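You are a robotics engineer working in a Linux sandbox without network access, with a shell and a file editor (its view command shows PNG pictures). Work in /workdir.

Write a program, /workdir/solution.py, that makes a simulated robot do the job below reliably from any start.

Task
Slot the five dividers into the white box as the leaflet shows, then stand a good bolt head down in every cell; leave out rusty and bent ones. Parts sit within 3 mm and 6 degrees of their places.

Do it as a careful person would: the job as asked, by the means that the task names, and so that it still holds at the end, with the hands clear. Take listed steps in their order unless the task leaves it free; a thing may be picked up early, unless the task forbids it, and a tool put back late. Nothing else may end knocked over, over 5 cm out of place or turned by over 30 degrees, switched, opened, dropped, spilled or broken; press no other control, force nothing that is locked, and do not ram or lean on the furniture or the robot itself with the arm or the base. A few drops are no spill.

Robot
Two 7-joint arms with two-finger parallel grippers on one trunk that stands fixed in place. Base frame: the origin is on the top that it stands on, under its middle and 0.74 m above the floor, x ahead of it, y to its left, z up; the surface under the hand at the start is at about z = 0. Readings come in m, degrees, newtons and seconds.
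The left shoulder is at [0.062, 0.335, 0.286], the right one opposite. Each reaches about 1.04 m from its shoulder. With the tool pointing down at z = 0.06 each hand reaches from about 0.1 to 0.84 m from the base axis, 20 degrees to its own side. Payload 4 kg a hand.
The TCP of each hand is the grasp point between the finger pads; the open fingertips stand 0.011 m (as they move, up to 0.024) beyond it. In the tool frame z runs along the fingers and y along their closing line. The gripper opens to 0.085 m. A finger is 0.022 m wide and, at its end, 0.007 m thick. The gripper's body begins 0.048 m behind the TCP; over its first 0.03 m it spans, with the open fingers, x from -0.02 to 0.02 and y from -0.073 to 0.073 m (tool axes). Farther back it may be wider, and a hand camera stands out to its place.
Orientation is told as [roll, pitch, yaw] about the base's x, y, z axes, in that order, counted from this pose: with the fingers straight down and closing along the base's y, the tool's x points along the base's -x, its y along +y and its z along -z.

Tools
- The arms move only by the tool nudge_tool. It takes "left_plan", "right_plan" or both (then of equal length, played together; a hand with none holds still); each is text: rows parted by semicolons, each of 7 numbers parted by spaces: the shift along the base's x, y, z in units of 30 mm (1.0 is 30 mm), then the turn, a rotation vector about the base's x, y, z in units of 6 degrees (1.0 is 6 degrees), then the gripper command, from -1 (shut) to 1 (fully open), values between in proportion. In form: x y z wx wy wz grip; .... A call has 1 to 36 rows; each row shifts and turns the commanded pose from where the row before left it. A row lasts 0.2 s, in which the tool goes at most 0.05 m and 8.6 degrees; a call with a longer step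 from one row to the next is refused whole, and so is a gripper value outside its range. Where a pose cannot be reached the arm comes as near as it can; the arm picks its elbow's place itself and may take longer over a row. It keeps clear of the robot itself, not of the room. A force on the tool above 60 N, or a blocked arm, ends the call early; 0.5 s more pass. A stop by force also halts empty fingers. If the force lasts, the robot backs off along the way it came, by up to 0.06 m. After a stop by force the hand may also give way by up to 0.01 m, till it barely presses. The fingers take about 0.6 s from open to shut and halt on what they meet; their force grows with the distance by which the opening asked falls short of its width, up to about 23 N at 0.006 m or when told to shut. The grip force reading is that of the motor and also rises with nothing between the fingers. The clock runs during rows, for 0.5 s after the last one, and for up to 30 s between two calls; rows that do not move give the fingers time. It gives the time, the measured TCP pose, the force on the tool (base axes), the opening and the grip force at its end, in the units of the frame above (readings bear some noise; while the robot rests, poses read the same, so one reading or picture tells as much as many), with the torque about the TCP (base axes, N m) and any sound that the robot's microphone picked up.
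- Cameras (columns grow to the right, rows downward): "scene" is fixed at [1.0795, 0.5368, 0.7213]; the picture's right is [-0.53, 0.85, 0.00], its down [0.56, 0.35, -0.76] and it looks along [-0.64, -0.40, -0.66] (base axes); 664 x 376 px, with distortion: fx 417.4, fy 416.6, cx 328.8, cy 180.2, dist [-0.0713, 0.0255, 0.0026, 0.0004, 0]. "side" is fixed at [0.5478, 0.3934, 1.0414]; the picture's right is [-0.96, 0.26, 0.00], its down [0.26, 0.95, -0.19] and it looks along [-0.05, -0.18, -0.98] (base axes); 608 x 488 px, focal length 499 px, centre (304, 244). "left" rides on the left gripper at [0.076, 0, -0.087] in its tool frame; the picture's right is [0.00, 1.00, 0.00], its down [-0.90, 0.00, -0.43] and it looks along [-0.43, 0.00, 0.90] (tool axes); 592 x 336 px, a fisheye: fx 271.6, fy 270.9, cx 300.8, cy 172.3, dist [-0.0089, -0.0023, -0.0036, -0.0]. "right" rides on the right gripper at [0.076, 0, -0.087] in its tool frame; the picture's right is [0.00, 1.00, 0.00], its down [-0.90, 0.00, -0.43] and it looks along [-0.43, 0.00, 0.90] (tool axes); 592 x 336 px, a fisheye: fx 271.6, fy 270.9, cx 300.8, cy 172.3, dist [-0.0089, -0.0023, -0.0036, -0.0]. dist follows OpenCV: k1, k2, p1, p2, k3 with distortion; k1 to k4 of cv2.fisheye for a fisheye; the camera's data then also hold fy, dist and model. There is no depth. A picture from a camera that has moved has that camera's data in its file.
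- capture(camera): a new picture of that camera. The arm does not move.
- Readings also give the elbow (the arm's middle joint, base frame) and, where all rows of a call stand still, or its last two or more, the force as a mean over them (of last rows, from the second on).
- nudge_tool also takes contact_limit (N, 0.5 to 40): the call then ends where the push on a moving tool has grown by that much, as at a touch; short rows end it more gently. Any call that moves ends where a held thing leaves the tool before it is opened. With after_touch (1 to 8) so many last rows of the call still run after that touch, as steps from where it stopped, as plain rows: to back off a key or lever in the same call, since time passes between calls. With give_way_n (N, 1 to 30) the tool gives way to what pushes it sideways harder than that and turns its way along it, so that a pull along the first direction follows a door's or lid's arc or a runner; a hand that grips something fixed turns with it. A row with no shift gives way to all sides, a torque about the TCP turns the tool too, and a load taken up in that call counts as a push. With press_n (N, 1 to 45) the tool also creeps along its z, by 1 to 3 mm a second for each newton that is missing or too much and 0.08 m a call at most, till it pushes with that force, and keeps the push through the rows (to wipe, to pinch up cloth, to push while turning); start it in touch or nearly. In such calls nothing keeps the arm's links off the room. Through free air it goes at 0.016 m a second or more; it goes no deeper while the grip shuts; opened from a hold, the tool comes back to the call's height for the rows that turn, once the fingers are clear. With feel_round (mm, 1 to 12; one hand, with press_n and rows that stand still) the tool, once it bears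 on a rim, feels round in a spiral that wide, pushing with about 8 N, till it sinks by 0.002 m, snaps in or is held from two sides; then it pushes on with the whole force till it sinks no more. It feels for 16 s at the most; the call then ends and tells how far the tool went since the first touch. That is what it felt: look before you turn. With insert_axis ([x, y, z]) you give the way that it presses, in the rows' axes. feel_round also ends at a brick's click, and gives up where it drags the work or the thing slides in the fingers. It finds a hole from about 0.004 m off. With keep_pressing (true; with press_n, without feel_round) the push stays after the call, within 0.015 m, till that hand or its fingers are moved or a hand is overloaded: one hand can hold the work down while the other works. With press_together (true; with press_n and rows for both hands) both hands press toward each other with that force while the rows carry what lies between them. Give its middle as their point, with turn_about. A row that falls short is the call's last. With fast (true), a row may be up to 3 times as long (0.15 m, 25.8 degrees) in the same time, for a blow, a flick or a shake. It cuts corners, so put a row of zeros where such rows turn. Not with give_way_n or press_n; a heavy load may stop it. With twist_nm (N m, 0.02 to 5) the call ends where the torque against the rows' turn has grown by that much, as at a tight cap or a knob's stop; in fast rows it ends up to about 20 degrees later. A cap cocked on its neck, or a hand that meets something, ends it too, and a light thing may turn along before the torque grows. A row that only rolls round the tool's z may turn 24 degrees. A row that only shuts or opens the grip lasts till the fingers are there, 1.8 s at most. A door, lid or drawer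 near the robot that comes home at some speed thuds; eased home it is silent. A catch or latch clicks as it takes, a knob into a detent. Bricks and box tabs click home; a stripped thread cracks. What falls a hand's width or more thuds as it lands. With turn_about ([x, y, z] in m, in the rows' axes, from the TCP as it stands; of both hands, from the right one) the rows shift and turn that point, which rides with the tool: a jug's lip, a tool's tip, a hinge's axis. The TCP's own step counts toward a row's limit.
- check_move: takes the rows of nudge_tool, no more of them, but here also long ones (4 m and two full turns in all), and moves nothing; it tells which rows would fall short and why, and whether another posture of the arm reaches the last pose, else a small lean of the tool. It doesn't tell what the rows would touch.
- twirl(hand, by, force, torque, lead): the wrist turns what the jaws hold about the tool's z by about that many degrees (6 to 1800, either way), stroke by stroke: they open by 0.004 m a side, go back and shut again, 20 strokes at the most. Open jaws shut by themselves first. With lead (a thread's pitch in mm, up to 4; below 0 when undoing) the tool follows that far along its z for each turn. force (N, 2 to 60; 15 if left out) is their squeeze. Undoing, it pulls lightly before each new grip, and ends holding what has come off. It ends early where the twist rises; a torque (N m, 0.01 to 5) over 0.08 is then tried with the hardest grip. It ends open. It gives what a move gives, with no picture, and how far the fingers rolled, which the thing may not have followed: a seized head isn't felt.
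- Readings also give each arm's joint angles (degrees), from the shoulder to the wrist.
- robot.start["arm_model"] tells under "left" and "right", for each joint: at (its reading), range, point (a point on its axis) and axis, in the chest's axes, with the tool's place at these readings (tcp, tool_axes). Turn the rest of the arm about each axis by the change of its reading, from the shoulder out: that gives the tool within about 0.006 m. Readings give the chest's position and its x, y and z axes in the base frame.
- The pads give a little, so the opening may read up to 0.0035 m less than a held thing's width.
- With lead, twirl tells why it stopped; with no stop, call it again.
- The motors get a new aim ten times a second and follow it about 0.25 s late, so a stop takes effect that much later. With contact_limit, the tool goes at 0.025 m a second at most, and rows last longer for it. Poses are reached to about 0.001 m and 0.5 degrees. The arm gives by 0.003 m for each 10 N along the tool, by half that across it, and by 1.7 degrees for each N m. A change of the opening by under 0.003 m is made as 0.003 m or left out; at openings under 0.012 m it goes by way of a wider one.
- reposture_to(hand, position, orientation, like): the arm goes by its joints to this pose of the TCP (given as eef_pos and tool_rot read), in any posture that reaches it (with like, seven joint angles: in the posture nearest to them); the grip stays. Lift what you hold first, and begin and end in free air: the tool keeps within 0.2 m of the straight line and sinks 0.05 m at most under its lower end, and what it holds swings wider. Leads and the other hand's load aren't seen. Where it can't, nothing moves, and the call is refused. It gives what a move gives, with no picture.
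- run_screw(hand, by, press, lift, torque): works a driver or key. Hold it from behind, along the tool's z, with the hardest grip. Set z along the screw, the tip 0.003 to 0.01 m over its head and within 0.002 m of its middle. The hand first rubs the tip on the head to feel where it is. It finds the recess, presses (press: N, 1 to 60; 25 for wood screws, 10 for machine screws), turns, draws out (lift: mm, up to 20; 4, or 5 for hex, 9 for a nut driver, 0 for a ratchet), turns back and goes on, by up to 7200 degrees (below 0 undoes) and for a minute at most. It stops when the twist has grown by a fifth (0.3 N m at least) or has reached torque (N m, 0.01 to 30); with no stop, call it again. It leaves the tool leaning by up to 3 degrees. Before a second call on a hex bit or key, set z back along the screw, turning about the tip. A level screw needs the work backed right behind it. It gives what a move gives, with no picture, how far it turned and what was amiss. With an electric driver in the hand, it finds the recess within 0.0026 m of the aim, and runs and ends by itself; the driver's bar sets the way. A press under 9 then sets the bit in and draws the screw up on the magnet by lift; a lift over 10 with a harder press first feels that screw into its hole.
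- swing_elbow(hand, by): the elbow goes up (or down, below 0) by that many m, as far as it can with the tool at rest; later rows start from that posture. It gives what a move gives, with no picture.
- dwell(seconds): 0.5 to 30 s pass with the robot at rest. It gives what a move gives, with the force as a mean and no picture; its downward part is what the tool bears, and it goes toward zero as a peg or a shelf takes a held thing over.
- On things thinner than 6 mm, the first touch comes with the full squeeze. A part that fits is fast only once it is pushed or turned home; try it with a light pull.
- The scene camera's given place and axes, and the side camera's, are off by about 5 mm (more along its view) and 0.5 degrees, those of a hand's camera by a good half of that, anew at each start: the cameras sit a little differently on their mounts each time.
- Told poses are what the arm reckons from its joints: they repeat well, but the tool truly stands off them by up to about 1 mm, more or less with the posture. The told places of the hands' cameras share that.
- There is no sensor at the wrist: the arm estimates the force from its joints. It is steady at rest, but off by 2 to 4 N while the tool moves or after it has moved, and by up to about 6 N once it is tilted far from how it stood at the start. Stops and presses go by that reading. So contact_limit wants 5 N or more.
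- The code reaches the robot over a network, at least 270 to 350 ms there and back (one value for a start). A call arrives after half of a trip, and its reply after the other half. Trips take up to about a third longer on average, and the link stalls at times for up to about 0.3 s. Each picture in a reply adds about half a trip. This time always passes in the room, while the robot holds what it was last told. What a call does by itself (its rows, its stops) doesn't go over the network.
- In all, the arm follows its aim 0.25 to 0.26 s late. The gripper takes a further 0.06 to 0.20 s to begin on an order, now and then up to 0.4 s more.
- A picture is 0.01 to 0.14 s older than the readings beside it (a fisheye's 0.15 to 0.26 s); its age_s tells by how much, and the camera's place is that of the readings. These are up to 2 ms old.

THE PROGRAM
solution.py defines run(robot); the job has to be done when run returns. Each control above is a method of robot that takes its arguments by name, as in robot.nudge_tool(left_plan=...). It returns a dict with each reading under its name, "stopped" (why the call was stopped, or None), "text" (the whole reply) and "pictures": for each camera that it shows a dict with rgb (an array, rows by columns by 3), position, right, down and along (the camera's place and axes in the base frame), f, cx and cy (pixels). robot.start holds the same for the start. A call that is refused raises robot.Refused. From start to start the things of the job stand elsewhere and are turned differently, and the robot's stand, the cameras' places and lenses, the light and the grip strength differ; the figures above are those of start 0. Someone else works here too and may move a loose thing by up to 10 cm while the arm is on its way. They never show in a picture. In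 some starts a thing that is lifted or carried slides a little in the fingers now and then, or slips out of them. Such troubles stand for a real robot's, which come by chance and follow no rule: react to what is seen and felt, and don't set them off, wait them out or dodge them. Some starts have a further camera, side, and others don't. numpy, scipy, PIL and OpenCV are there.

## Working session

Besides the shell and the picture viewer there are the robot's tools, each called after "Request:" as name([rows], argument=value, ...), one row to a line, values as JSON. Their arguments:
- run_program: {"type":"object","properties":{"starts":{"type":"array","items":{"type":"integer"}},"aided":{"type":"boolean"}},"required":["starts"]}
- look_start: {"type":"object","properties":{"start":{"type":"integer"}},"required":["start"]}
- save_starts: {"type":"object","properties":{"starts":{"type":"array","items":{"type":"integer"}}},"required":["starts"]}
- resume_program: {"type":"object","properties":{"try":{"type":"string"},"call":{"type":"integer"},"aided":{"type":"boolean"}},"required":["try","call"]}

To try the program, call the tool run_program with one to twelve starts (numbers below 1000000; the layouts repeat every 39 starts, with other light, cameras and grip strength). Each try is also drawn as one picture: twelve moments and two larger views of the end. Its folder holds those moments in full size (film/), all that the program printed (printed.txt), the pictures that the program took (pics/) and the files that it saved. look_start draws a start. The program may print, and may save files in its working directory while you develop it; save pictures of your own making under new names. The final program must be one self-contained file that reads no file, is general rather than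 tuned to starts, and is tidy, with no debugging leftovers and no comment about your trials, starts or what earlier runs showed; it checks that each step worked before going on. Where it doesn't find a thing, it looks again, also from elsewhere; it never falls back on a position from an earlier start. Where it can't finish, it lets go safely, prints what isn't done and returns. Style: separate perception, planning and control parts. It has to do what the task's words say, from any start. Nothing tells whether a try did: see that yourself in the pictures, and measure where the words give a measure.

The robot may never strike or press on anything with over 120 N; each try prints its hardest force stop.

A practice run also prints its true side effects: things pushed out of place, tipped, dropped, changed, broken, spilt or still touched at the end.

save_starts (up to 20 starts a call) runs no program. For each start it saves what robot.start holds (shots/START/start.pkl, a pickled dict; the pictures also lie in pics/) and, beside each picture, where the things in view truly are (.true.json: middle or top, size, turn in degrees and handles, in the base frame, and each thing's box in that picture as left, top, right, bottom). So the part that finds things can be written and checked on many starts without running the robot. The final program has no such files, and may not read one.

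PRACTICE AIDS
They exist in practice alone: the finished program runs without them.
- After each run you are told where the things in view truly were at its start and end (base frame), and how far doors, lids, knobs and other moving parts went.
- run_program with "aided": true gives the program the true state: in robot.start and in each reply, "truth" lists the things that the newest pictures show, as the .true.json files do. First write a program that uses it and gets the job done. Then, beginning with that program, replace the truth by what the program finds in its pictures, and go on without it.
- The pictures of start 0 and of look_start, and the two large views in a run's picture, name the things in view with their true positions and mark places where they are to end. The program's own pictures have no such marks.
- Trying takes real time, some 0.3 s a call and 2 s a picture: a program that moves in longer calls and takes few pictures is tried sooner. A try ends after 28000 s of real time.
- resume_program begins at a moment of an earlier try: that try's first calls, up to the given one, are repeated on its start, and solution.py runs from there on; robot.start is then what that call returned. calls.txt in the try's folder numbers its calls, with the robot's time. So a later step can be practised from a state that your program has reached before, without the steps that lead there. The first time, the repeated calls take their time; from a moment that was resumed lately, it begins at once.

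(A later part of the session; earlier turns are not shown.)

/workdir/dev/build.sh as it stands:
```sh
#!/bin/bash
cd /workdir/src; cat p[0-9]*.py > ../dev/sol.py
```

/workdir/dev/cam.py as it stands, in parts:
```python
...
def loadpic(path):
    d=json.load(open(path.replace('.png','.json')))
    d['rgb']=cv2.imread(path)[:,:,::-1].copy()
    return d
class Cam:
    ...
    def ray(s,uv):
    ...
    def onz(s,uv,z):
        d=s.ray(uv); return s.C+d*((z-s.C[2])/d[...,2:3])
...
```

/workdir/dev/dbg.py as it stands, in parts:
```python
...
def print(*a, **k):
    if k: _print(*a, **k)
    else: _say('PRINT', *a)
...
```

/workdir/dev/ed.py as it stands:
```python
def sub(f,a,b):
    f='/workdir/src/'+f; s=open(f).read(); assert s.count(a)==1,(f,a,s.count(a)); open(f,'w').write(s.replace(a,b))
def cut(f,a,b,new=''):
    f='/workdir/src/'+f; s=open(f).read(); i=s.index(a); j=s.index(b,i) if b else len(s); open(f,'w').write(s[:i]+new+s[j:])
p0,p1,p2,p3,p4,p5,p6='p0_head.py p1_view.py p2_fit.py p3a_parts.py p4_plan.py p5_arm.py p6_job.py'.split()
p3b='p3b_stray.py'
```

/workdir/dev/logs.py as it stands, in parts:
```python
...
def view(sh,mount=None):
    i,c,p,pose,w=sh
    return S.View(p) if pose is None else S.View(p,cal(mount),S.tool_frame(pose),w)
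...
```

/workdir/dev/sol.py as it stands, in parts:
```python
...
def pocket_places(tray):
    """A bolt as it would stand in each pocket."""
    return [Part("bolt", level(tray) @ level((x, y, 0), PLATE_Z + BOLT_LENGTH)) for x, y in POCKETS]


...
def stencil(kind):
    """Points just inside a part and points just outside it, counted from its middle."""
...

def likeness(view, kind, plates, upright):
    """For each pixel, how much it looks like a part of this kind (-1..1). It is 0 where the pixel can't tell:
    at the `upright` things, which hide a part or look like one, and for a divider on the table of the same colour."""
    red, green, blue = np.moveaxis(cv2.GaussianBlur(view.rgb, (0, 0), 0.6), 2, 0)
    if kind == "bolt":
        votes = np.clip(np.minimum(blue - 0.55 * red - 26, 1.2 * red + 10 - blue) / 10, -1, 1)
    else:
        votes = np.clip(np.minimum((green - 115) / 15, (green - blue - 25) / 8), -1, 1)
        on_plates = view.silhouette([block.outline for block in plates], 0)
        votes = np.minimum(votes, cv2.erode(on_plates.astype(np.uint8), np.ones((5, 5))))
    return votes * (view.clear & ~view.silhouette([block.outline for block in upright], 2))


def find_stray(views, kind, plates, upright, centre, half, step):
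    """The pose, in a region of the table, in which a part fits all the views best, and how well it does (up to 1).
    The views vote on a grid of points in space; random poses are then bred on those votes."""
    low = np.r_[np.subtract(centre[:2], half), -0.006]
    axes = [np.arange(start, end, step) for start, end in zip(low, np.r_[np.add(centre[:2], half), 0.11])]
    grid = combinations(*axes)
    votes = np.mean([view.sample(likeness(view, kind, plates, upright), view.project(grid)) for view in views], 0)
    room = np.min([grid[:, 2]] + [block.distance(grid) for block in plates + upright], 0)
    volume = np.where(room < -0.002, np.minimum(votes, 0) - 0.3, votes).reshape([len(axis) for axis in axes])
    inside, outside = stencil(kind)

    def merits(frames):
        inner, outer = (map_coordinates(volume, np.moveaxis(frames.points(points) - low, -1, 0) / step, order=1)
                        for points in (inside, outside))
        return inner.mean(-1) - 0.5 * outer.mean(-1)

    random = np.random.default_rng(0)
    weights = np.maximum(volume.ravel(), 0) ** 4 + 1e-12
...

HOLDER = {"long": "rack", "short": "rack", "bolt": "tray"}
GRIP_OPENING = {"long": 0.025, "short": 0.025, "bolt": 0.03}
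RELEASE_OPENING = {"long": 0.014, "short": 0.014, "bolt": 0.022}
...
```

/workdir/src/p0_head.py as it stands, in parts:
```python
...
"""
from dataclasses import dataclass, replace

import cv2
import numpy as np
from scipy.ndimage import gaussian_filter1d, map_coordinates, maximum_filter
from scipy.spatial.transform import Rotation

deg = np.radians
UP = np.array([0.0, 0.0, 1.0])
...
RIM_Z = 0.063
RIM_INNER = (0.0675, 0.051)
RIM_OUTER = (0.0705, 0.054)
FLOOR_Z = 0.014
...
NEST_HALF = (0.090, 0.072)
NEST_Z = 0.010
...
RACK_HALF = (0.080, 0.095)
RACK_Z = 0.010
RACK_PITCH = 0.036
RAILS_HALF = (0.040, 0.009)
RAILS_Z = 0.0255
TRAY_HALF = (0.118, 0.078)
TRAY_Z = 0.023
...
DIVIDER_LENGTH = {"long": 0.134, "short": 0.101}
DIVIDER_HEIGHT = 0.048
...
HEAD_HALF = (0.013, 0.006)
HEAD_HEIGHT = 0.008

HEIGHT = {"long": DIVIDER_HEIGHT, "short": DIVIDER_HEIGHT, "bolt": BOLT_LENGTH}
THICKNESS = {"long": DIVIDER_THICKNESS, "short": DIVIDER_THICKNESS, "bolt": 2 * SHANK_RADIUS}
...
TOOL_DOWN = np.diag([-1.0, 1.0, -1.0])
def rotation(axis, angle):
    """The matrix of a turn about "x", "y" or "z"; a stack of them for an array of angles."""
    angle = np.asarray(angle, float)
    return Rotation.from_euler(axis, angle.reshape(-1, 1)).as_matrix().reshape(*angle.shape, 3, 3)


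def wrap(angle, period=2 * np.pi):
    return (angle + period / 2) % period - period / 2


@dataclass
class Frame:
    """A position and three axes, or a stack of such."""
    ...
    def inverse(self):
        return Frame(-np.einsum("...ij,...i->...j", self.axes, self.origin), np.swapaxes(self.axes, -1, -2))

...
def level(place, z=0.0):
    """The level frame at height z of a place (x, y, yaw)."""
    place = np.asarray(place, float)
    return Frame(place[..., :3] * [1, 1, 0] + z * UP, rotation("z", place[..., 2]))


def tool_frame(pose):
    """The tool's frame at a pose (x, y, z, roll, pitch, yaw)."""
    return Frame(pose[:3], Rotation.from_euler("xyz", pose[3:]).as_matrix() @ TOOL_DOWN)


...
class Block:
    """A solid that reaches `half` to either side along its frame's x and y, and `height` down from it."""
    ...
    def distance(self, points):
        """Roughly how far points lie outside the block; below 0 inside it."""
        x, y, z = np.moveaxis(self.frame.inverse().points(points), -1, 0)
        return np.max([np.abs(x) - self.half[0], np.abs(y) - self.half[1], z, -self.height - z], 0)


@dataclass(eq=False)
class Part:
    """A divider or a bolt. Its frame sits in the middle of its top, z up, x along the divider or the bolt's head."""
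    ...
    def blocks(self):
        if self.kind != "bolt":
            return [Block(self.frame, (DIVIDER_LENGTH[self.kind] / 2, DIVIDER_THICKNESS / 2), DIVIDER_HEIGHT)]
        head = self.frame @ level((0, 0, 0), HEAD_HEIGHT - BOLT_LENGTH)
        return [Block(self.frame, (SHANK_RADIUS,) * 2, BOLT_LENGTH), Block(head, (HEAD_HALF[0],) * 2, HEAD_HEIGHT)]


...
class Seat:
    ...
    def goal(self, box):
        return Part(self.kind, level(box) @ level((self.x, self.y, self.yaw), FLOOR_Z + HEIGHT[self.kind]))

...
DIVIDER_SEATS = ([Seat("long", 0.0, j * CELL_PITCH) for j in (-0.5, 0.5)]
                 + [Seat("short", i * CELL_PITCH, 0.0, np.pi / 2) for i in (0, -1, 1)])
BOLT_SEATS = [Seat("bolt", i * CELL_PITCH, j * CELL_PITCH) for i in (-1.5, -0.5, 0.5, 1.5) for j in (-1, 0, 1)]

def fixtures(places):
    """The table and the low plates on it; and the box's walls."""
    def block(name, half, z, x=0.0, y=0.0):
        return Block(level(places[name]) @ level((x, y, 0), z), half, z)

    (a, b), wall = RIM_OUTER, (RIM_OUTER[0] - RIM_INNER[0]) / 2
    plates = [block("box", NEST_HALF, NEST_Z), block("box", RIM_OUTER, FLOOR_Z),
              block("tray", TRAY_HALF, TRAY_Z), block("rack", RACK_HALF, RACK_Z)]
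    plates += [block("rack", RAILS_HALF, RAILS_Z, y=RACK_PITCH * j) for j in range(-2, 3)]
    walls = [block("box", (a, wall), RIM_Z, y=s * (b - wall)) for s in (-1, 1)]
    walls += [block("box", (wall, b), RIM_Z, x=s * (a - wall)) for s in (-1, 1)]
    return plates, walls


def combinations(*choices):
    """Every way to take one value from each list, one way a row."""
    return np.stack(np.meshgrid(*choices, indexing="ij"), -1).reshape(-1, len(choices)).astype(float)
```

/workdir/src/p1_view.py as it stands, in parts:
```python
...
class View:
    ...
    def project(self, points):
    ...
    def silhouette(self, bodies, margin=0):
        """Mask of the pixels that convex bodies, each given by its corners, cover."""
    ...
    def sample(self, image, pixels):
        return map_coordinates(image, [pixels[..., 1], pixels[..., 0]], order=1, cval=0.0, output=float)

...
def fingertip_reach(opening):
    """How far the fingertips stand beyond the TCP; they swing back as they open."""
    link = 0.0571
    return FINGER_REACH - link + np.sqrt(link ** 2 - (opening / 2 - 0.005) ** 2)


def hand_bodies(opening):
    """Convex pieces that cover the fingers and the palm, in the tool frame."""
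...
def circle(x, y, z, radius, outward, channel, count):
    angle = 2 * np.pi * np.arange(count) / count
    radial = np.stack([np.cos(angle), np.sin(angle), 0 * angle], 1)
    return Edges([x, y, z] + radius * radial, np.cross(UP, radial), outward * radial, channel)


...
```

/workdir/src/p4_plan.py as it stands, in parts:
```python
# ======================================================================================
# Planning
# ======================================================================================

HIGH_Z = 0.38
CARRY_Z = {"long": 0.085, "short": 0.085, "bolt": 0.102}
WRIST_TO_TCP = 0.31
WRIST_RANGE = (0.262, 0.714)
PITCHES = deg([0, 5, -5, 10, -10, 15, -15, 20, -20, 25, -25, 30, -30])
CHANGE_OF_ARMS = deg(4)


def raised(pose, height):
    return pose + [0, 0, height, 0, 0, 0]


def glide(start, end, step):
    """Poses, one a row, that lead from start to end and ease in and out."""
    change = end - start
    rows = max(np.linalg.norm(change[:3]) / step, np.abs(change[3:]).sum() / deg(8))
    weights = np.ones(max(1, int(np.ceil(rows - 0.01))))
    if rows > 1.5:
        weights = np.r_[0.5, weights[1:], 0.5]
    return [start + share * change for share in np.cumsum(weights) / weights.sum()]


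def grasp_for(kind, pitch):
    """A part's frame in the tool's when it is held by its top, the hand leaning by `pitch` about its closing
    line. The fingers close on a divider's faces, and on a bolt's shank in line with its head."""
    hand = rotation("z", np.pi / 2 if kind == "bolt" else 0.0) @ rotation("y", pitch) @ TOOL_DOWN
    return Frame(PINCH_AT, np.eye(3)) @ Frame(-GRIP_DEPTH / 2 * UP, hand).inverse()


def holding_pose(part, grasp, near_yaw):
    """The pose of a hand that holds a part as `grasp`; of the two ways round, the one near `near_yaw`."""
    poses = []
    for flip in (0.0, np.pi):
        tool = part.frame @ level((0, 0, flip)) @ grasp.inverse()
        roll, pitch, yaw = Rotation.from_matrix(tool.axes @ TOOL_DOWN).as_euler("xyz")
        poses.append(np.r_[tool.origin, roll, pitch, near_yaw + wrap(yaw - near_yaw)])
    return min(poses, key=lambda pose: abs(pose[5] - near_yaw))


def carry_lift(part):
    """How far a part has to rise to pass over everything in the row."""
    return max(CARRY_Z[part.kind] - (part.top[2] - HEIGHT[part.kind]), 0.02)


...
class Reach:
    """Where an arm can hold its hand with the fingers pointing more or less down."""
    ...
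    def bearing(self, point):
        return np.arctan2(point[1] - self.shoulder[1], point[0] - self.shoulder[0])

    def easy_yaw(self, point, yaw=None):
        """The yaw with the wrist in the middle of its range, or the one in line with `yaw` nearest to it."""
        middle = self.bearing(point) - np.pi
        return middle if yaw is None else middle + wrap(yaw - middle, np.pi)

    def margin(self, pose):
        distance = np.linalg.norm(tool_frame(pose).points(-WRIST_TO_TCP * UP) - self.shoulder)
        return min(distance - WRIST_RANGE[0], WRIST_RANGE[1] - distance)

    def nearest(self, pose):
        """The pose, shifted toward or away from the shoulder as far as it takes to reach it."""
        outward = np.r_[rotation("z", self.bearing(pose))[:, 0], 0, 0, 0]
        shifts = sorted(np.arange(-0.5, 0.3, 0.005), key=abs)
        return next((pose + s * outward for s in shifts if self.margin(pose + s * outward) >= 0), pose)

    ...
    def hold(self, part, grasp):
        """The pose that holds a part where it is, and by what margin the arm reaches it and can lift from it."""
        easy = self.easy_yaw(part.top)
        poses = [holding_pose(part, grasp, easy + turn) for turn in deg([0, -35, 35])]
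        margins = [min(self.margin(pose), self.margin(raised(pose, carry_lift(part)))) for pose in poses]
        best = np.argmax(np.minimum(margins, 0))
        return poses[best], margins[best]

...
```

View /workdir/view/a.png

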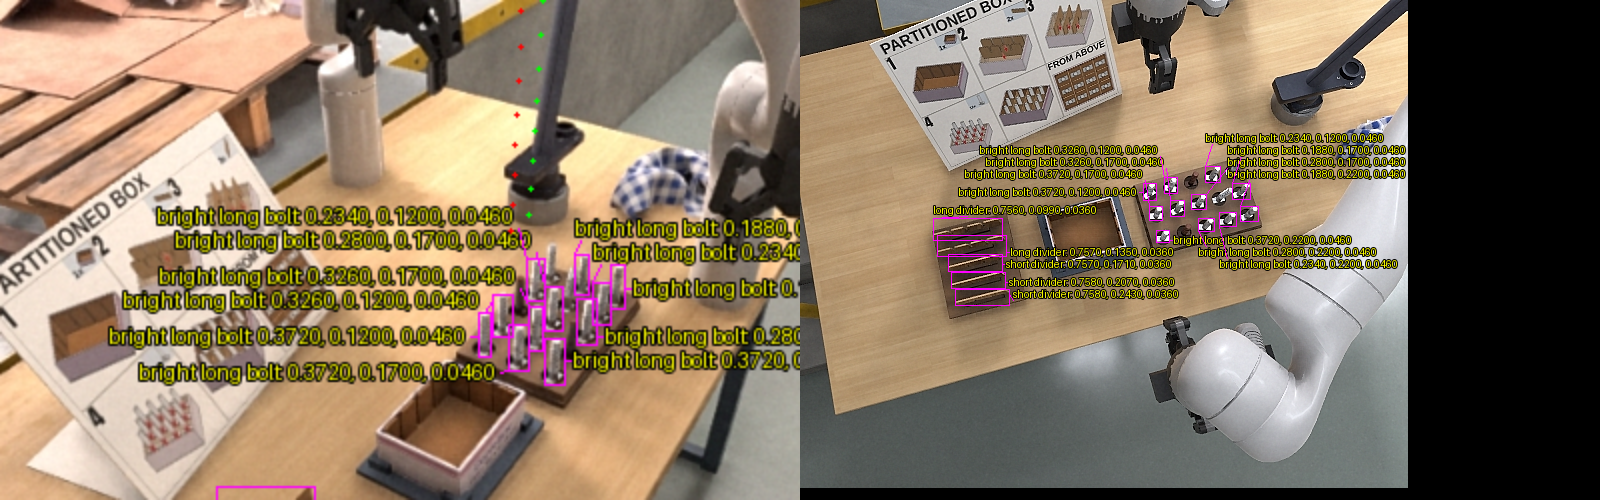

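```bash
cd /workdir/dev; python3 - <<'E'
from ed import *
cut(p0,'def fixtures','def combinations','''class Scene:
    """What is known to be on the table: low `plates`, `upright` things, and `bounds` round the row of
    rack, box and tray, which stand for the robot's own columns and for whatever else is beside the row."""

    def __init__(self, places, parts, shoulders):
        def block(name, half, z, x=0.0, y=0.0):
            return Block(level(places[name]) @ level((x, y, 0), z), half, z)

        self.places = places
        self.plates = [block("box", NEST_HALF, NEST_Z), block("box", RIM_OUTER, FLOOR_Z),
                       block("tray", TRAY_HALF, TRAY_Z), block("rack", RACK_HALF, RACK_Z)]
        self.plates += [block("rack", RAILS_HALF, RAILS_Z, y=RACK_PITCH * j) for j in range(-2, 3)]
        (a, b), wall = RIM_OUTER, (RIM_OUTER[0] - RIM_INNER[0]) / 2
        self.upright = [block("box", (a, wall), RIM_Z, y=s * (b - wall)) for s in (-1, 1)]
        self.upright += [block("box", (wall, b), RIM_Z, x=s * (a - wall)) for s in (-1, 1)]
        self.upright += [piece for part in parts for piece in part.blocks]
        self.bounds = [block("box", (1.0, 0.3), z, y=s * y) for s in (-1, 1) for y, z in ((0.5, 0.17), (0.57, 0.26))]
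        self.bounds += [Block(level((*point[:2], 0), point[2] + 0.07), (0.06, 0.06), point[2] + 0.07)
                        for point in (0.9 * UP, *shoulders)]

    def room(self, points):
        """How far each point is from the table and from everything on it."""
        room = points[..., 2]
        for block in self.plates + self.upright + self.bounds:
            room = np.minimum(room, block.distance(points))
        return room


''')
sub(p0,'Block(head, (HEAD_HALF[0],) * 2, HEAD_HEIGHT)','Block(head, HEAD_HALF, HEAD_HEIGHT)')
sub(p0,'''@dataclass(eq=False)
class Part:''','''def pose_of(tool, near_yaw):
    """The pose of a tool's frame, with the yaw counted so that it comes near `near_yaw`."""
    roll, pitch, yaw = Rotation.from_matrix(tool.axes @ TOOL_DOWN).as_euler("xyz")
    return np.r_[tool.origin, roll, pitch, near_yaw + wrap(yaw - near_yaw)]


@dataclass(eq=False)
class Part:''')
# keep tool_frame/pose_of together, Block after them
s=open('/workdir/src/'+p0).read(); i=s.index('@dataclass\nclass Block'); j=s.index('def pose_of'); k=s.index('@dataclass(eq=False)')
open('/workdir/src/'+p0,'w').write(s[:i]+s[j:k]+s[i:j]+s[k:])
cut(p3b,'def likeness','    inside, outside = stencil(kind)','''def likeness(view, kind, scene):
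    """For each pixel, how much it looks like a part of this kind (-1..1). It is 0 where the pixel can't tell: at
    upright things, which hide a part or look like one, and for a divider on the table, which has the same colour."""
    red, green, blue = np.moveaxis(cv2.GaussianBlur(view.rgb, (0, 0), 0.6), 2, 0)
    if kind == "bolt":
        steel = blue - 0.55 * red
        halfway = np.maximum(cv2.dilate(steel, np.ones((5, 5))) / 2, 24)
        votes = np.clip(np.minimum(steel - halfway, 1.2 * red + 10 - blue) / 12, -1, 1)
    else:
        votes = np.clip(np.minimum((green - 115) / 15, (green - blue - 25) / 8), -1, 1)
        on_plates = view.silhouette([block.outline for block in scene.plates])
        votes = np.minimum(votes, cv2.erode(on_plates.astype(np.uint8), np.ones((5, 5))))
    return votes * (view.clear & ~view.silhouette([block.outline for block in scene.upright], 2))


def find_stray(views, kind, scene, centre, half, step):
    """The pose, in a square round `centre`, in which a part fits all the views best, and how well it does.
    The views vote on a grid of points in space; random poses are then bred on those votes."""
    low = np.r_[centre[:2] - half, -0.006]
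    axes = [np.arange(start, end, step) for start, end in zip(low, np.r_[centre[:2] + half, 0.135])]
    grid = combinations(*axes)
    votes = np.mean([view.sample(likeness(view, kind, scene), view.project(grid)) for view in views], 0)
    volume = np.where(scene.room(grid) < -0.002, np.minimum(votes, 0) - 0.3, votes).reshape([len(a) for a in axes])
''')
cut(p4,'    poses = []\n','def carry_lift','''    poses = [pose_of(part.frame @ flip @ grasp.inverse(), near_yaw) for flip in FLIPS]
    return min(poses, key=lambda pose: abs(pose[5] - near_yaw))


''')
sub(p4,'WRIST_TO_TCP = 0.31\n','UPPER_ARM = 0.421\nFOREARM = 0.314\nWRIST_TO_TCP = 0.31\n')
sub(p4,'CHANGE_OF_ARMS = deg(4)\n','CHANGE_OF_ARMS = deg(4)\nFLIPS = [level((0, 0, 0)), level((0, 0, np.pi))]\n')
sub(p4,'def glide(','''def backed(pose, distance):
    """The pose drawn back along the fingers."""
    return np.r_[tool_frame(pose).points(-distance * UP), pose[3:]]


def glide(''')
sub(p4,'    def nearest(self','''    def allows(self, pose):
        """Whether the arm reaches a pose, however it leans, with its three wrist joints well inside their ranges."""
        if self.margin(pose) < 0:
            return False
        tool = tool_frame(pose)
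        wrist = tool.points(-WRIST_TO_TCP * UP)
        span = np.linalg.norm(wrist - self.shoulder)
        dip = (np.arccos((FOREARM ** 2 + span ** 2 - UPPER_ARM ** 2) / (2 * FOREARM * span))
               - np.arcsin((wrist - self.shoulder)[2] / span))
        forearm, elbow_hinge, _ = (rotation("z", self.bearing(wrist)) @ rotation("y", dip)).T
        hinge = np.cross(forearm, tool.axes[:, 2])
        hinge /= np.linalg.norm(hinge) + 1e-9
        angles = np.arccos(np.clip([hinge @ elbow_hinge, forearm @ tool.axes[:, 2], -hinge @ tool.axes[:, 1]], -1, 1))
        return angles[0] < deg(100) and deg(15) < angles[1] < deg(110) and angles[2] < deg(150)

    def pose_for(self, tool):
        return pose_of(tool, self.easy_yaw(tool.origin))

    def nearest(self''')
open('/workdir/src/p4b_rescue.py','w').write('''# ======================================================================================
# Planning: picking up a part that has fallen
# ======================================================================================

MOST_LEAN = deg(55)
MEETING_Z = 0.17
APPROACH = 0.05
FINGER_PLAY = 0.012
TAKER_OPENING = 0.034


@cache
def hand_points(opening):
    """Points all over a hand, its camera and its wrist, in the tool frame."""
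    camera = combinations((0.04, 0.1), (-0.035, 0.035), (-0.125, -0.072))
    wrist = np.vstack([circle(0, 0, z, 0.048, 1, "", 6).points for z in (-0.075, -0.05 - WRIST_TO_TCP)])
    share = np.linspace(0, 1, 9)[:, None, None, None]
    points = np.vstack([(share * body[:, None] + (1 - share) * body).reshape(-1, 3)
                        for body in hand_bodies(opening) + [camera, wrist]])
    return points[np.unique(np.round(points / 0.004), axis=0, return_index=True)[1]]


def swept(pose, opening):
    """The hand's points on its way in to a pose, and the room that each needs; only the fingertips may touch."""
    points = hand_points(opening)
    needed = np.minimum(0.1 * (fingertip_reach(opening) - points[:, 2]) - 0.0015, 0.008)
    return (np.vstack([tool_frame(backed(pose, back)).points(points) for back in np.linspace(0, APPROACH, 3)]),
            np.tile(needed, 3))


def is_free(scene, pose, *openings):
    return all((scene.room(points) >= needed).all() for points, needed in (swept(pose, o) for o in openings))


def pinches(kind):
    """Ways to pinch a part: a point in its frame, the closing line, and the width there."""
    if kind == "bolt":
        lines = rotation("z", deg(np.arange(0, 360, 10)))
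        return [(-depth * UP, axes, THICKNESS[kind]) for depth in (0.02, 0.036, 0.048, 0.064) for axes in lines]
    end, middle = DIVIDER_LENGTH[kind] / 2 - 0.012, -DIVIDER_HEIGHT / 2
    faces = combinations((-end, 0, end), [0], middle + np.array([-0.017, 0.017]))
    return ([(point, rotation("z", turn), THICKNESS[kind]) for point in faces for turn in (0, np.pi)]
            + [(point, rotation("x", turn), DIVIDER_HEIGHT) for turn in (-np.pi / 2, np.pi / 2)
               for point in combinations((0.006 - end, 0, end - 0.006), [0], [middle])])


def pick_options(stray, scene, reaches):
    """(reach, pose, width) for each way to grip a fallen part where it lies, the surest first."""
    pitches = rotation("y", deg(np.arange(-180, 180, 10))) @ TOOL_DOWN
    options = []
    for point, closing, width in pinches(stray.kind):
        for axes in stray.frame.axes @ closing @ pitches:
            lean, slope = np.arccos(min(-axes[2, 2], 1)), abs(axes[2, 1])
            for depth in (0.0075, 0.0045, 0.0015) if width == DIVIDER_HEIGHT else (0.0075, 0.0045):
                tool = Frame(stray.frame.points(point) - (fingertip_reach(width) - depth) * axes[:, 2], axes)
                off_middle = np.linalg.norm(stray.frame.points(point) - stray.middle)
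                if lean < MOST_LEAN:
                    options.append((lean + slope - 40 * depth + 10 * off_middle, tool, width))
    for _, tool, width in sorted(options, key=lambda option: option[0]):
        if min(block.distance(tool.points(hand_points(width))).min() for block in stray.blocks[-1:]) < -0.001:
            continue
        for reach in reaches:
            pose = reach.pose_for(tool)
            way = [pose, backed(pose, APPROACH), raised(pose, MEETING_Z - stray.middle[2])]
            if all(map(reach.allows, way)) and is_free(scene, pose, width, width + FINGER_PLAY):
                yield reach, pose, width


def meeting_poses(kind, scene, giver, held, taker, grasp):
    """Poses in which one hand, holding a part as `held`, offers it and the other takes it as `grasp`; or None.
    The hands lean away from each other, over the part's holder if they can."""
    backs = [-frame.axes[2] for frame in (held, grasp)]
    up, apart = (v / (np.linalg.norm(v) + 1e-9) for v in (backs[0] + backs[1], backs[0] - backs[1]))
    if backs[0] @ up < np.cos(MOST_LEAN):
        return None
    holder, box = scene.places[HOLDER[kind]], scene.places["box"]
    for share, turn in combinations((0, 0.4, 0.8), deg([0, 25, -25, 50, -50, 75, -75])):
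        middle = level((*(holder + share * (box - holder))[:2], np.sign(giver.shoulder[1]) * np.pi / 2 + turn), MEETING_Z)
        part = middle @ Frame(np.zeros(3), np.array([apart, np.cross(up, apart), up])) @ level((0, 0, 0), HEIGHT[kind] / 2)
        hands = [(reach, reach.pose_for(part @ frame.inverse())) for reach, frame in ((giver, held), (taker, grasp))]
        if all(reach.allows(pose) and reach.allows(backed(pose, APPROACH)) and is_free(scene, pose, TAKER_OPENING)
               for reach, pose in hands):
            return [pose for _, pose in hands]
    return None


def hands_apart(held, width, grasp):
    """Whether a second hand can come in to hold a part as `grasp` while the first holds it as `held`."""
    first, second = (swept(pose_of(frame.inverse(), 0.0), opening)[0]
                     for frame, opening in ((held, width + FINGER_PLAY), (grasp, TAKER_OPENING)))
    return np.isinf(KDTree(first).query(second, distance_upper_bound=0.009)[0]).all()


@dataclass
class Rescue:
    """One arm, the giver, grips a fallen part at `pick`. If there is a taker, it gets the part as `grasp`
    with the hands at the two `meeting` poses."""
    giver: Reach
    pick: np.ndarray
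    width: float
    taker: Reach = None
    grasp: Frame = None
    meeting: list = None


def plan_rescue(stray, scene, reaches, goal):
    """How to get a fallen part into a grasp that can bring it to its goal; failing that, just how to lift it."""
    grasps = [grasp_for(stray.kind, pitch) for pitch in PITCHES]
    shifts = [0.0] if stray.kind == "bolt" else [0.0, 0.018, -0.018]
    fitting = {reach: [grasp @ level((shift, 0, 0)) for shift in shifts for grasp in grasps
                       if reach.hold(goal, grasp @ level((shift, 0, 0)))[1] >= 0] for reach in reaches}
    lift_only = None
    for giver, pick, width in islice(pick_options(stray, scene, reaches), 60):
        lift_only = lift_only or Rescue(giver, pick, width)
        held, taker = tool_frame(pick).inverse() @ stray.frame, reaches[giver is reaches[0]]
        for grasp in (grasp @ flip for grasp in fitting[taker] for flip in FLIPS):
            meeting = hands_apart(held, width, grasp) and meeting_poses(stray.kind, scene, giver, held, taker, grasp)
            if meeting:
                return Rescue(giver, pick, width, taker, grasp, meeting)
    return lift_only


def free_spot(scene, name):
    """The point on top of the rack or the tray that is farthest from everything that stands there."""
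    points = level(scene.places[name], TRAY_Z).points(combinations(*[np.linspace(-0.05, 0.05, 11)] * 2, [0]))
    return points[np.argmax(np.min([block.distance(points) for block in scene.upright], 0))]


''')
sub(p0,'from dataclasses import dataclass, replace\n','from dataclasses import dataclass, replace\nfrom functools import cache\nfrom itertools import islice\n')
sub(p0,'from scipy.spatial.transform','from scipy.spatial import KDTree\nfrom scipy.spatial.transform')
sub(p0,'HEIGHT = {"long"','HOLDER = {"long": "rack", "short": "rack", "bolt": "tray"}\nHEIGHT = {"long"')
sub(p6,'HOLDER = {"long": "rack", "short": "rack", "bolt": "tray"}\n','')
E
mv ../src/p4_plan.py ../src/p4a_plan.py; sed -i 's/p4_plan/p4a_plan/' ed.py; echo "p4b='p4b_rescue.py'" >> ed.py; ./build.sh
cat > t38.py <<'E'
from ev import *
import time
R=[S.Reach(np.array([0.062,s*0.335,0.286])) for s in (1,-1)]
A={'box':[0.5257,0.1689,0.0],'tray':[0.28,0.17,0],'rack':[0.7424,0.164,0.03]}
B={'box':[0.52,0.025,1.57],'tray':[0.52,0.27,1.57],'rack':[0.52,-0.17,1.55]}
C={'box':[0.4697,0.0756,1.5747],'tray':[0.4703,0.3203,1.5743],'rack':[0.4467,-0.1338,1.4304]}
rng=np.random.default_rng(1); Rot=S.Rotation
def part(kind,mid,axes): return S.Part(kind,S.Frame(np.array(mid),axes)@S.level((0,0,0),S.HEIGHT[kind]/2))
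for name,P in zip('ABC',(A,B,C)):
    P={k:np.array(v) for k,v in P.items()}
    for trial in range(8):
        yaw=rng.uniform(0,2*np.pi)
        if trial<5:
            parts=[s.goal(P['box']) for s in S.DIVIDER_SEATS+S.BOLT_SEATS[1:]]+[S.pocket_places(P['tray'])[i] for i in (4,6,11)]
            sc=S.Scene(P,parts,[r.shoulder for r in R]); goal=S.BOLT_SEATS[0].goal(P['box'])
            while True:
                m=S.level(P['tray']).points([rng.uniform(-.16,.16),rng.uniform(-.12,.12),0]); m[2]=0.029 if sc.room(m+[0,0,.015])<0 else 0.006
                st=part('bolt',m,S.rotation('z',yaw)@S.rotation('x',np.pi/2))
                if sc.room(st.frame.points(S.stencil('bolt')[0]-[0,0,.034])).min()>0: break
        else:
            parts=[s.goal(P['box']) for s in S.DIVIDER_SEATS[:4]]; sc=S.Scene(P,parts,[r.shoulder for r in R]); goal=S.DIVIDER_SEATS[4].goal(P['box'])
            st=part('short',S.level(P['rack']).points([0,rng.uniform(-.05,.05),0.027]),S.rotation('z',P['rack'][2]+rng.normal()*0.3+np.pi*rng.integers(2))@S.rotation('x',np.pi/2))
        t=time.time(); r=S.plan_rescue(st,sc,R,goal); M=np.array([1e3]*3+[57.3]*3)
        print(name,st.kind,(st.middle*1e3).round(),'%.1fs'%(time.time()-t),None if r is None else (R.index(r.giver),(r.pick*M).round(),r.meeting and (np.array(r.meeting)*M).round().tolist()))
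E
python3 t38.py
```

```text
A bolt [424.  85.   6.] 0.3s (0, array([425.,  71.,  25.,   0.,   0., -86.]), [[378.0, 193.0, 174.0, 0.0, 45.0, -270.0], [378.0, 139.0, 200.0, 0.0, -45.0, -270.0]])
A bolt [385. 148.  29.] 0.2s (0, array([ 385.,  150.,   45.,    0.,    0., -289.]), [[378.0, 183.0, 180.0, -0.0, 45.0, -270.0], [378.0, 139.0, 200.0, 0.0, -45.0, -270.0]])
A bolt [129. 231.   6.] 0.2s (1, array([ 130.,  226.,   25.,   -0.,  -10., -252.]), [[378.0, 153.0, 181.0, -0.0, -50.0, -270.0], [378.0, 202.0, 198.0, -0.0, -50.0, -90.0]])
A bolt [226. 239.  29.] 0.2s (1, array([226., 237.,  45.,   0.,  -0., -76.]), [[378.0, 156.0, 180.0, 0.0, 45.0, -90.0], [378.0, 200.0, 200.0, -0.0, -45.0, -90.0]])
A bolt [249.  99.  29.] 0.2s (0, array([ 247.,   98.,   45.,    0.,    0., -161.]), [[378.0, 183.0, 180.0, -0.0, 45.0, -270.0], [378.0, 139.0, 200.0, 0.0, -45.0, -270.0]])
A short [742. 189.  27.] 0.5s (0, array([ 706.,  191.,   46.,    0.,   10., -183.]), [[624.0, 179.0, 192.0, 44.0, -7.0, -173.0], [676.0, 143.0, 189.0, -44.0, -7.0, -187.0]])
A short [741. 210.  27.] 0.5s (0, array([ 710.,  228.,   46.,    0.,   10., -211.]), [[624.0, 179.0, 192.0, 44.0, -7.0, -173.0], [676.0, 143.0, 189.0, -44.0, -7.0, -187.0]])
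A short [743. 142.  27.] 0.5s (0, array([ 707.,  138.,   46.,    0.,   10., -175.]), [[624.0, 179.0, 192.0, 44.0, -7.0, -173.0], [676.0, 143.0, 189.0, -44.0, -7.0, -187.0]])
B bolt [493. 359.  29.] 0.2s (0, array([493., 357.,  45.,   0.,   0., -84.]), [[520.0, 283.0, 180.0, -0.0, 45.0, -270.0], [520.0, 240.0, 200.0, 0.0, -45.0, -270.0]])
B bolt [625. 257.   6.] 2.8s None
B bolt [498. 383.  29.] 0.3s (0, array([509., 374.,  48.,   0.,   0., -39.]), [[520.0, 294.0, 174.0, -0.0, 45.0, -270.0], [520.0, 240.0, 200.0, 0.0, -45.0, -270.0]])
B bolt [518. 379.  29.] 0.2s (0, array([ 516.,  379.,   45.,    0.,    0., -176.]), [[520.0, 283.0, 180.0, 0.0, 45.0, -270.0], [520.0, 240.0, 200.0, 0.0, -45.0, -270.0]])
B bolt [476. 372.  29.] 0.2s (0, array([476., 370.,  45.,   0.,   0., -86.]), [[520.0, 283.0, 180.0, 0.0, 45.0, -270.0], [520.0, 240.0, 200.0, 0.0, -45.0, -270.0]])
B short [ 551. -171.   27.] 0.7s (0, array([ 544., -139.,   46.,    0.,    0.,  -79.]), [[491.0, -147.0, 174.0, -42.0, -17.0, -378.0], [513.0, -192.0, 192.0, 45.0, 0.0, -0.0]])
B short [ 562. -171.   27.] 0.7s (1, array([ 573., -140.,   46.,    0.,    0., -110.]), [[549.0, -193.0, 174.0, -42.0, -17.0, -198.0], [527.0, -148.0, 192.0, 45.0, 0.0, -180.0]])
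B short [ 523. -170.   27.] 0.8s (1, array([ 519., -202.,   46.,    0.,    0.,  -97.]), [[491.0, -193.0, 174.0, -42.0, 17.0, -162.0], [513.0, -148.0, 192.0, 45.0, 0.0, -180.0]])
C bolt [522. 428.  29.] 0.2s (0, array([522., 430.,  45.,  -0.,   0., -87.]), [[470.0, 333.0, 180.0, 0.0, -45.0, -90.0], [470.0, 290.0, 200.0, 0.0, -45.0, -270.0]])
C bolt [554. 469.   6.] 0.2s (0, array([ 552.,  469.,   25.,    0.,    0., -193.]), [[470.0, 335.0, 182.0, -0.0, 45.0, -270.0], [470.0, 290.0, 200.0, 0.0, -45.0, -270.0]])
C bolt [584. 349.   6.] 2.8s (0, array([ 583.,  364.,   25.,  -10.,    0., -276.]), None)
C bolt [406. 239.  29.] 0.2s (1, array([408., 238.,  45.,   0.,   0., -28.]), [[470.0, 307.0, 180.0, 0.0, 45.0, -90.0], [470.0, 351.0, 200.0, -0.0, -45.0, -90.0]])
C bolt [514. 281.  29.] 3.1s None
C short [ 479. -138.   27.] 1.2s (0, array([ 481., -106.,   46.,    0.,    0.,  -94.]), [[417.0, -110.0, 174.0, -42.0, -17.0, -378.0], [440.0, -156.0, 192.0, 45.0, 0.0, 0.0]])
C short [ 455. -135.   27.] 1.3s (0, array([ 431., -157.,   46.,    0.,    0., -317.]), [[417.0, -110.0, 174.0, -42.0, -17.0, -378.0], [440.0, -156.0, 192.0, 45.0, 0.0, 0.0]])
C short [ 459. -135.   27.] 1.0s (0, array([ 476., -108.,   46.,    0.,    0., -123.]), [[417.0, -110.0, 174.0, -42.0, -17.0, -378.0], [440.0, -156.0, 192.0, 45.0, 0.0, 0.0]])/workdir/dev/sol.py:1127: UserWarning: Gimbal lock detected. Setting third angle to zero since it is not possible to uniquely determine all angles.
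  first, second = (swept(pose_of(frame.inverse(), 0.0), opening)[0]
```

```bash
cd /workdir/dev; python3 - <<'E'
from cam import *
c=Cam(loadpic('/workdir/start0/pics/000_scene.png')); d=Cam(loadpic('/workdir/start0/pics/000_side.png'))
def tri(a,b):
    A=np.zeros((3,3));y=np.zeros(3)
    for cam,u in((c,a),(d,b)):
        r=cam.ray(np.array([u],float))[0]; r/=np.linalg.norm(r); M=np.eye(3)-np.outer(r,r); A+=M; y+=M@cam.C
    return np.linalg.solve(A,y).round(3)
print('top left',tri((55,187),(69,38)),'bottom left',tri((137,264),(157,170)),'bottom right',d.onz(np.array([[322,105.]]),0.003).round(3))
from ed import *
cut(p4b,'def swept','def pinches','''def swept(tool, opening):
    """The hand's points on its way in to a frame, and the room that each needs; only the fingertips may touch."""
    points = hand_points(opening)
    needed = np.minimum(0.1 * (fingertip_reach(opening) - points[:, 2]) - 0.0015, 0.008)
    return np.vstack([tool.points(points - back * UP) for back in np.linspace(0, APPROACH, 3)]), np.tile(needed, 3)


def is_free(scene, pose, *openings):
    sweeps = (swept(tool_frame(pose), opening) for opening in openings)
    return all((scene.room(points) >= needed).all() for points, needed in sweeps)


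''')
sub(p4b,'swept(pose_of(frame.inverse(), 0.0), opening)[0]','swept(frame.inverse(), opening)[0]')
sub(p4a,'angles[2] < deg(150)','angles[2] < deg(165)')
E
```

```text
top left [ 0.843 -0.302  0.143] bottom left [ 0.799 -0.099 -0.039] bottom right [[ 0.372 -0.096  0.003]]Traceback (most recent call last):
  File "<stdin>", line 24, in <module>
NameError: name 'p4a' is not defined. Did you mean: 'p4'?
```

```bash
cd /workdir; ls; wc -l src/*; cat dev/build.sh; cat dev/ed.py; cat src/p0_head.py
```

```text
dev
pics
runs
shots
solution.py
src
start0
view
  215 src/p0_head.py
  229 src/p1_view.py
  149 src/p2_fit.py
  223 src/p3a_parts.py
   74 src/p3b_stray.py
  148 src/p4a_plan.py
  128 src/p4b_rescue.py
  125 src/p5_arm.py
  310 src/p6_job.py
 1601 total
#!/bin/bash
cd /workdir/src; cat p[0-9]*.py > ../dev/sol.py
def sub(f,a,b):
    f='/workdir/src/'+f; s=open(f).read(); assert s.count(a)==1,(f,a,s.count(a)); open(f,'w').write(s.replace(a,b))
def cut(f,a,b,new=''):
    f='/workdir/src/'+f; s=open(f).read(); i=s.index(a); j=s.index(b,i) if b else len(s); open(f,'w').write(s[:i]+new+s[j:])
p0,p1,p2,p3,p4,p5,p6='p0_head.py p1_view.py p2_fit.py p3a_parts.py p4a_plan.py p5_arm.py p6_job.py'.split()
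p3b='p3b_stray.py'
p4b='p4b_rescue.py'
"""Slot five dividers into a box, then stand a good bolt head down in each of its twelve cells.

Lengths are in metres and angles in radians. The file has four parts: the parts' shapes,
perception, planning and control.
"""
from dataclasses import dataclass, replace
from functools import cache
from itertools import islice

import cv2
import numpy as np
from scipy.ndimage import gaussian_filter1d, map_coordinates, maximum_filter
from scipy.spatial import KDTree
from scipy.spatial.transform import Rotation

deg = np.radians
UP = np.array([0.0, 0.0, 1.0])

# ======================================================================================
# Shapes of the parts and of the hand
# ======================================================================================

RIM_Z = 0.063
RIM_INNER = (0.0675, 0.051)
RIM_OUTER = (0.0705, 0.054)
FLOOR_Z = 0.014
CELL_PITCH = 0.033
CELL_HALF = 0.015

NEST_HALF = (0.090, 0.072)
NEST_Z = 0.010

PLATE_Z = 0.012
RACK_HALF = (0.080, 0.095)
RACK_Z = 0.010
RACK_PITCH = 0.036
RAILS_HALF = (0.040, 0.009)
RAILS_Z = 0.0255
TRAY_HALF = (0.118, 0.078)
TRAY_Z = 0.023
POCKET_RADIUS = 0.015
POCKETS = [(0.046 * i, 0.050 * j) for i in range(-2, 3) for j in range(-1, 2)]

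DIVIDER_LENGTH = {"long": 0.134, "short": 0.101}
DIVIDER_HEIGHT = 0.048
DIVIDER_THICKNESS = 0.003
CHAMFER = (0.0025, 0.0045)
SLOT_MOUTH = 0.0043
SLOTS = {"long": CELL_PITCH * np.array([-1.0, 0.0, 1.0]), "short": CELL_PITCH * np.array([-0.5, 0.5])}

BOLT_LENGTH = 0.068
SHANK_RADIUS = 0.006
TIP_RADIUS = 0.005
HEAD_HALF = (0.013, 0.006)
HEAD_HEIGHT = 0.008

HOLDER = {"long": "rack", "short": "rack", "bolt": "tray"}
HEIGHT = {"long": DIVIDER_HEIGHT, "short": DIVIDER_HEIGHT, "bolt": BOLT_LENGTH}
THICKNESS = {"long": DIVIDER_THICKNESS, "short": DIVIDER_THICKNESS, "bolt": 2 * SHANK_RADIUS}

FULL_OPENING = 0.085
FINGER_REACH = 0.024
GRIP_DEPTH = 0.015
PINCH_AT = np.array([0.0, 0.0, FINGER_REACH - GRIP_DEPTH / 2])
CAMERA_AT = np.array([0.0763, 0.0, -0.086])
TOOL_DOWN = np.diag([-1.0, 1.0, -1.0])


def rotation(axis, angle):
    """The matrix of a turn about "x", "y" or "z"; a stack of them for an array of angles."""
    angle = np.asarray(angle, float)
    return Rotation.from_euler(axis, angle.reshape(-1, 1)).as_matrix().reshape(*angle.shape, 3, 3)


def wrap(angle, period=2 * np.pi):
    return (angle + period / 2) % period - period / 2


@dataclass
class Frame:
    """A position and three axes, or a stack of such."""
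    origin: np.ndarray
    axes: np.ndarray

    @property
    def yaw(self):
        return np.arctan2(self.axes[1, 0], self.axes[0, 0])

    def directions(self, vectors):
        return np.asarray(vectors, float) @ np.swapaxes(self.axes, -1, -2)

    def points(self, points):
        return self.directions(points) + (self.origin if self.origin.ndim == 1 else self.origin[:, None])

    def inverse(self):
        return Frame(-np.einsum("...ij,...i->...j", self.axes, self.origin), np.swapaxes(self.axes, -1, -2))

    def __getitem__(self, index):
        return Frame(self.origin[index], self.axes[index])

    def __matmul__(self, other):
        return Frame(self.origin + np.einsum("...ij,...j->...i", self.axes, other.origin), self.axes @ other.axes)


def level(place, z=0.0):
    """The level frame at height z of a place (x, y, yaw)."""
    place = np.asarray(place, float)
    return Frame(place[..., :3] * [1, 1, 0] + z * UP, rotation("z", place[..., 2]))


def tool_frame(pose):
    """The tool's frame at a pose (x, y, z, roll, pitch, yaw)."""
    return Frame(pose[:3], Rotation.from_euler("xyz", pose[3:]).as_matrix() @ TOOL_DOWN)


def pose_of(tool, near_yaw):
    """The pose of a tool's frame, with the yaw counted so that it comes near `near_yaw`."""
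    roll, pitch, yaw = Rotation.from_matrix(tool.axes @ TOOL_DOWN).as_euler("xyz")
    return np.r_[tool.origin, roll, pitch, near_yaw + wrap(yaw - near_yaw)]


@dataclass
class Block:
    """A solid that reaches `half` to either side along its frame's x and y, and `height` down from it."""
    frame: Frame
    half: tuple
    height: float

    @property
    def outline(self):
        x, y = (np.linspace(-h, h, 5) for h in self.half)
        return self.frame.points(combinations(x, y, (0, -self.height)))

    def distance(self, points):
        """Roughly how far points lie outside the block; below 0 inside it."""
        x, y, z = np.moveaxis(self.frame.inverse().points(points), -1, 0)
        return np.max([np.abs(x) - self.half[0], np.abs(y) - self.half[1], z, -self.height - z], 0)


@dataclass(eq=False)
class Part:
    """A divider or a bolt. Its frame sits in the middle of its top, z up, x along the divider or the bolt's head."""
    kind: str
    frame: Frame

    @property
    def top(self):
        return self.frame.origin

    @property
    def middle(self):
        return self.frame.points(-HEIGHT[self.kind] / 2 * UP)

    @property
    def blocks(self):
        if self.kind != "bolt":
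            return [Block(self.frame, (DIVIDER_LENGTH[self.kind] / 2, DIVIDER_THICKNESS / 2), DIVIDER_HEIGHT)]
        head = self.frame @ level((0, 0, 0), HEAD_HEIGHT - BOLT_LENGTH)
        return [Block(self.frame, (SHANK_RADIUS,) * 2, BOLT_LENGTH), Block(head, HEAD_HALF, HEAD_HEIGHT)]


@dataclass(frozen=True)
class Seat:
    """Where a part belongs, in the box's frame."""
    kind: str
    x: float
    y: float
    yaw: float = 0.0

    def goal(self, box):
        return Part(self.kind, level(box) @ level((self.x, self.y, self.yaw), FLOOR_Z + HEIGHT[self.kind]))

    def __str__(self):
        name = "bolt" if self.kind == "bolt" else self.kind + " divider"
        return f"{name} at ({1000 * self.x:+.0f}, {1000 * self.y:+.0f}) mm from the box's middle"


DIVIDER_SEATS = ([Seat("long", 0.0, j * CELL_PITCH) for j in (-0.5, 0.5)]
                 + [Seat("short", i * CELL_PITCH, 0.0, np.pi / 2) for i in (0, -1, 1)])
BOLT_SEATS = [Seat("bolt", i * CELL_PITCH, j * CELL_PITCH) for i in (-1.5, -0.5, 0.5, 1.5) for j in (-1, 0, 1)]


class Scene:
    """What is known to be on the table: low `plates`, `upright` things, and `bounds` round the row of
    rack, box and tray, which stand for the robot's own columns and for whatever else is beside the row."""

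    def __init__(self, places, parts, shoulders):
        def block(name, half, z, x=0.0, y=0.0):
            return Block(level(places[name]) @ level((x, y, 0), z), half, z)

        self.places = places
        self.plates = [block("box", NEST_HALF, NEST_Z), block("box", RIM_OUTER, FLOOR_Z),
                       block("tray", TRAY_HALF, TRAY_Z), block("rack", RACK_HALF, RACK_Z)]
        self.plates += [block("rack", RAILS_HALF, RAILS_Z, y=RACK_PITCH * j) for j in range(-2, 3)]
        (a, b), wall = RIM_OUTER, (RIM_OUTER[0] - RIM_INNER[0]) / 2
        self.upright = [block("box", (a, wall), RIM_Z, y=s * (b - wall)) for s in (-1, 1)]
        self.upright += [block("box", (wall, b), RIM_Z, x=s * (a - wall)) for s in (-1, 1)]
        self.upright += [piece for part in parts for piece in part.blocks]
        self.bounds = [block("box", (1.0, 0.3), z, y=s * y) for s in (-1, 1) for y, z in ((0.5, 0.17), (0.57, 0.26))]
        self.bounds += [Block(level((*point[:2], 0), point[2] + 0.07), (0.06, 0.06), point[2] + 0.07)
                        for point in (0.9 * UP, *shoulders)]

    def room(self, points):
        """How far each point is from the table and from everything on it."""
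        room = points[..., 2]
        for block in self.plates + self.upright + self.bounds:
            room = np.minimum(room, block.distance(points))
        return room


def combinations(*choices):
    """Every way to take one value from each list, one way a row."""
    return np.stack(np.meshgrid(*choices, indexing="ij"), -1).reshape(-1, len(choices)).astype(float)
```

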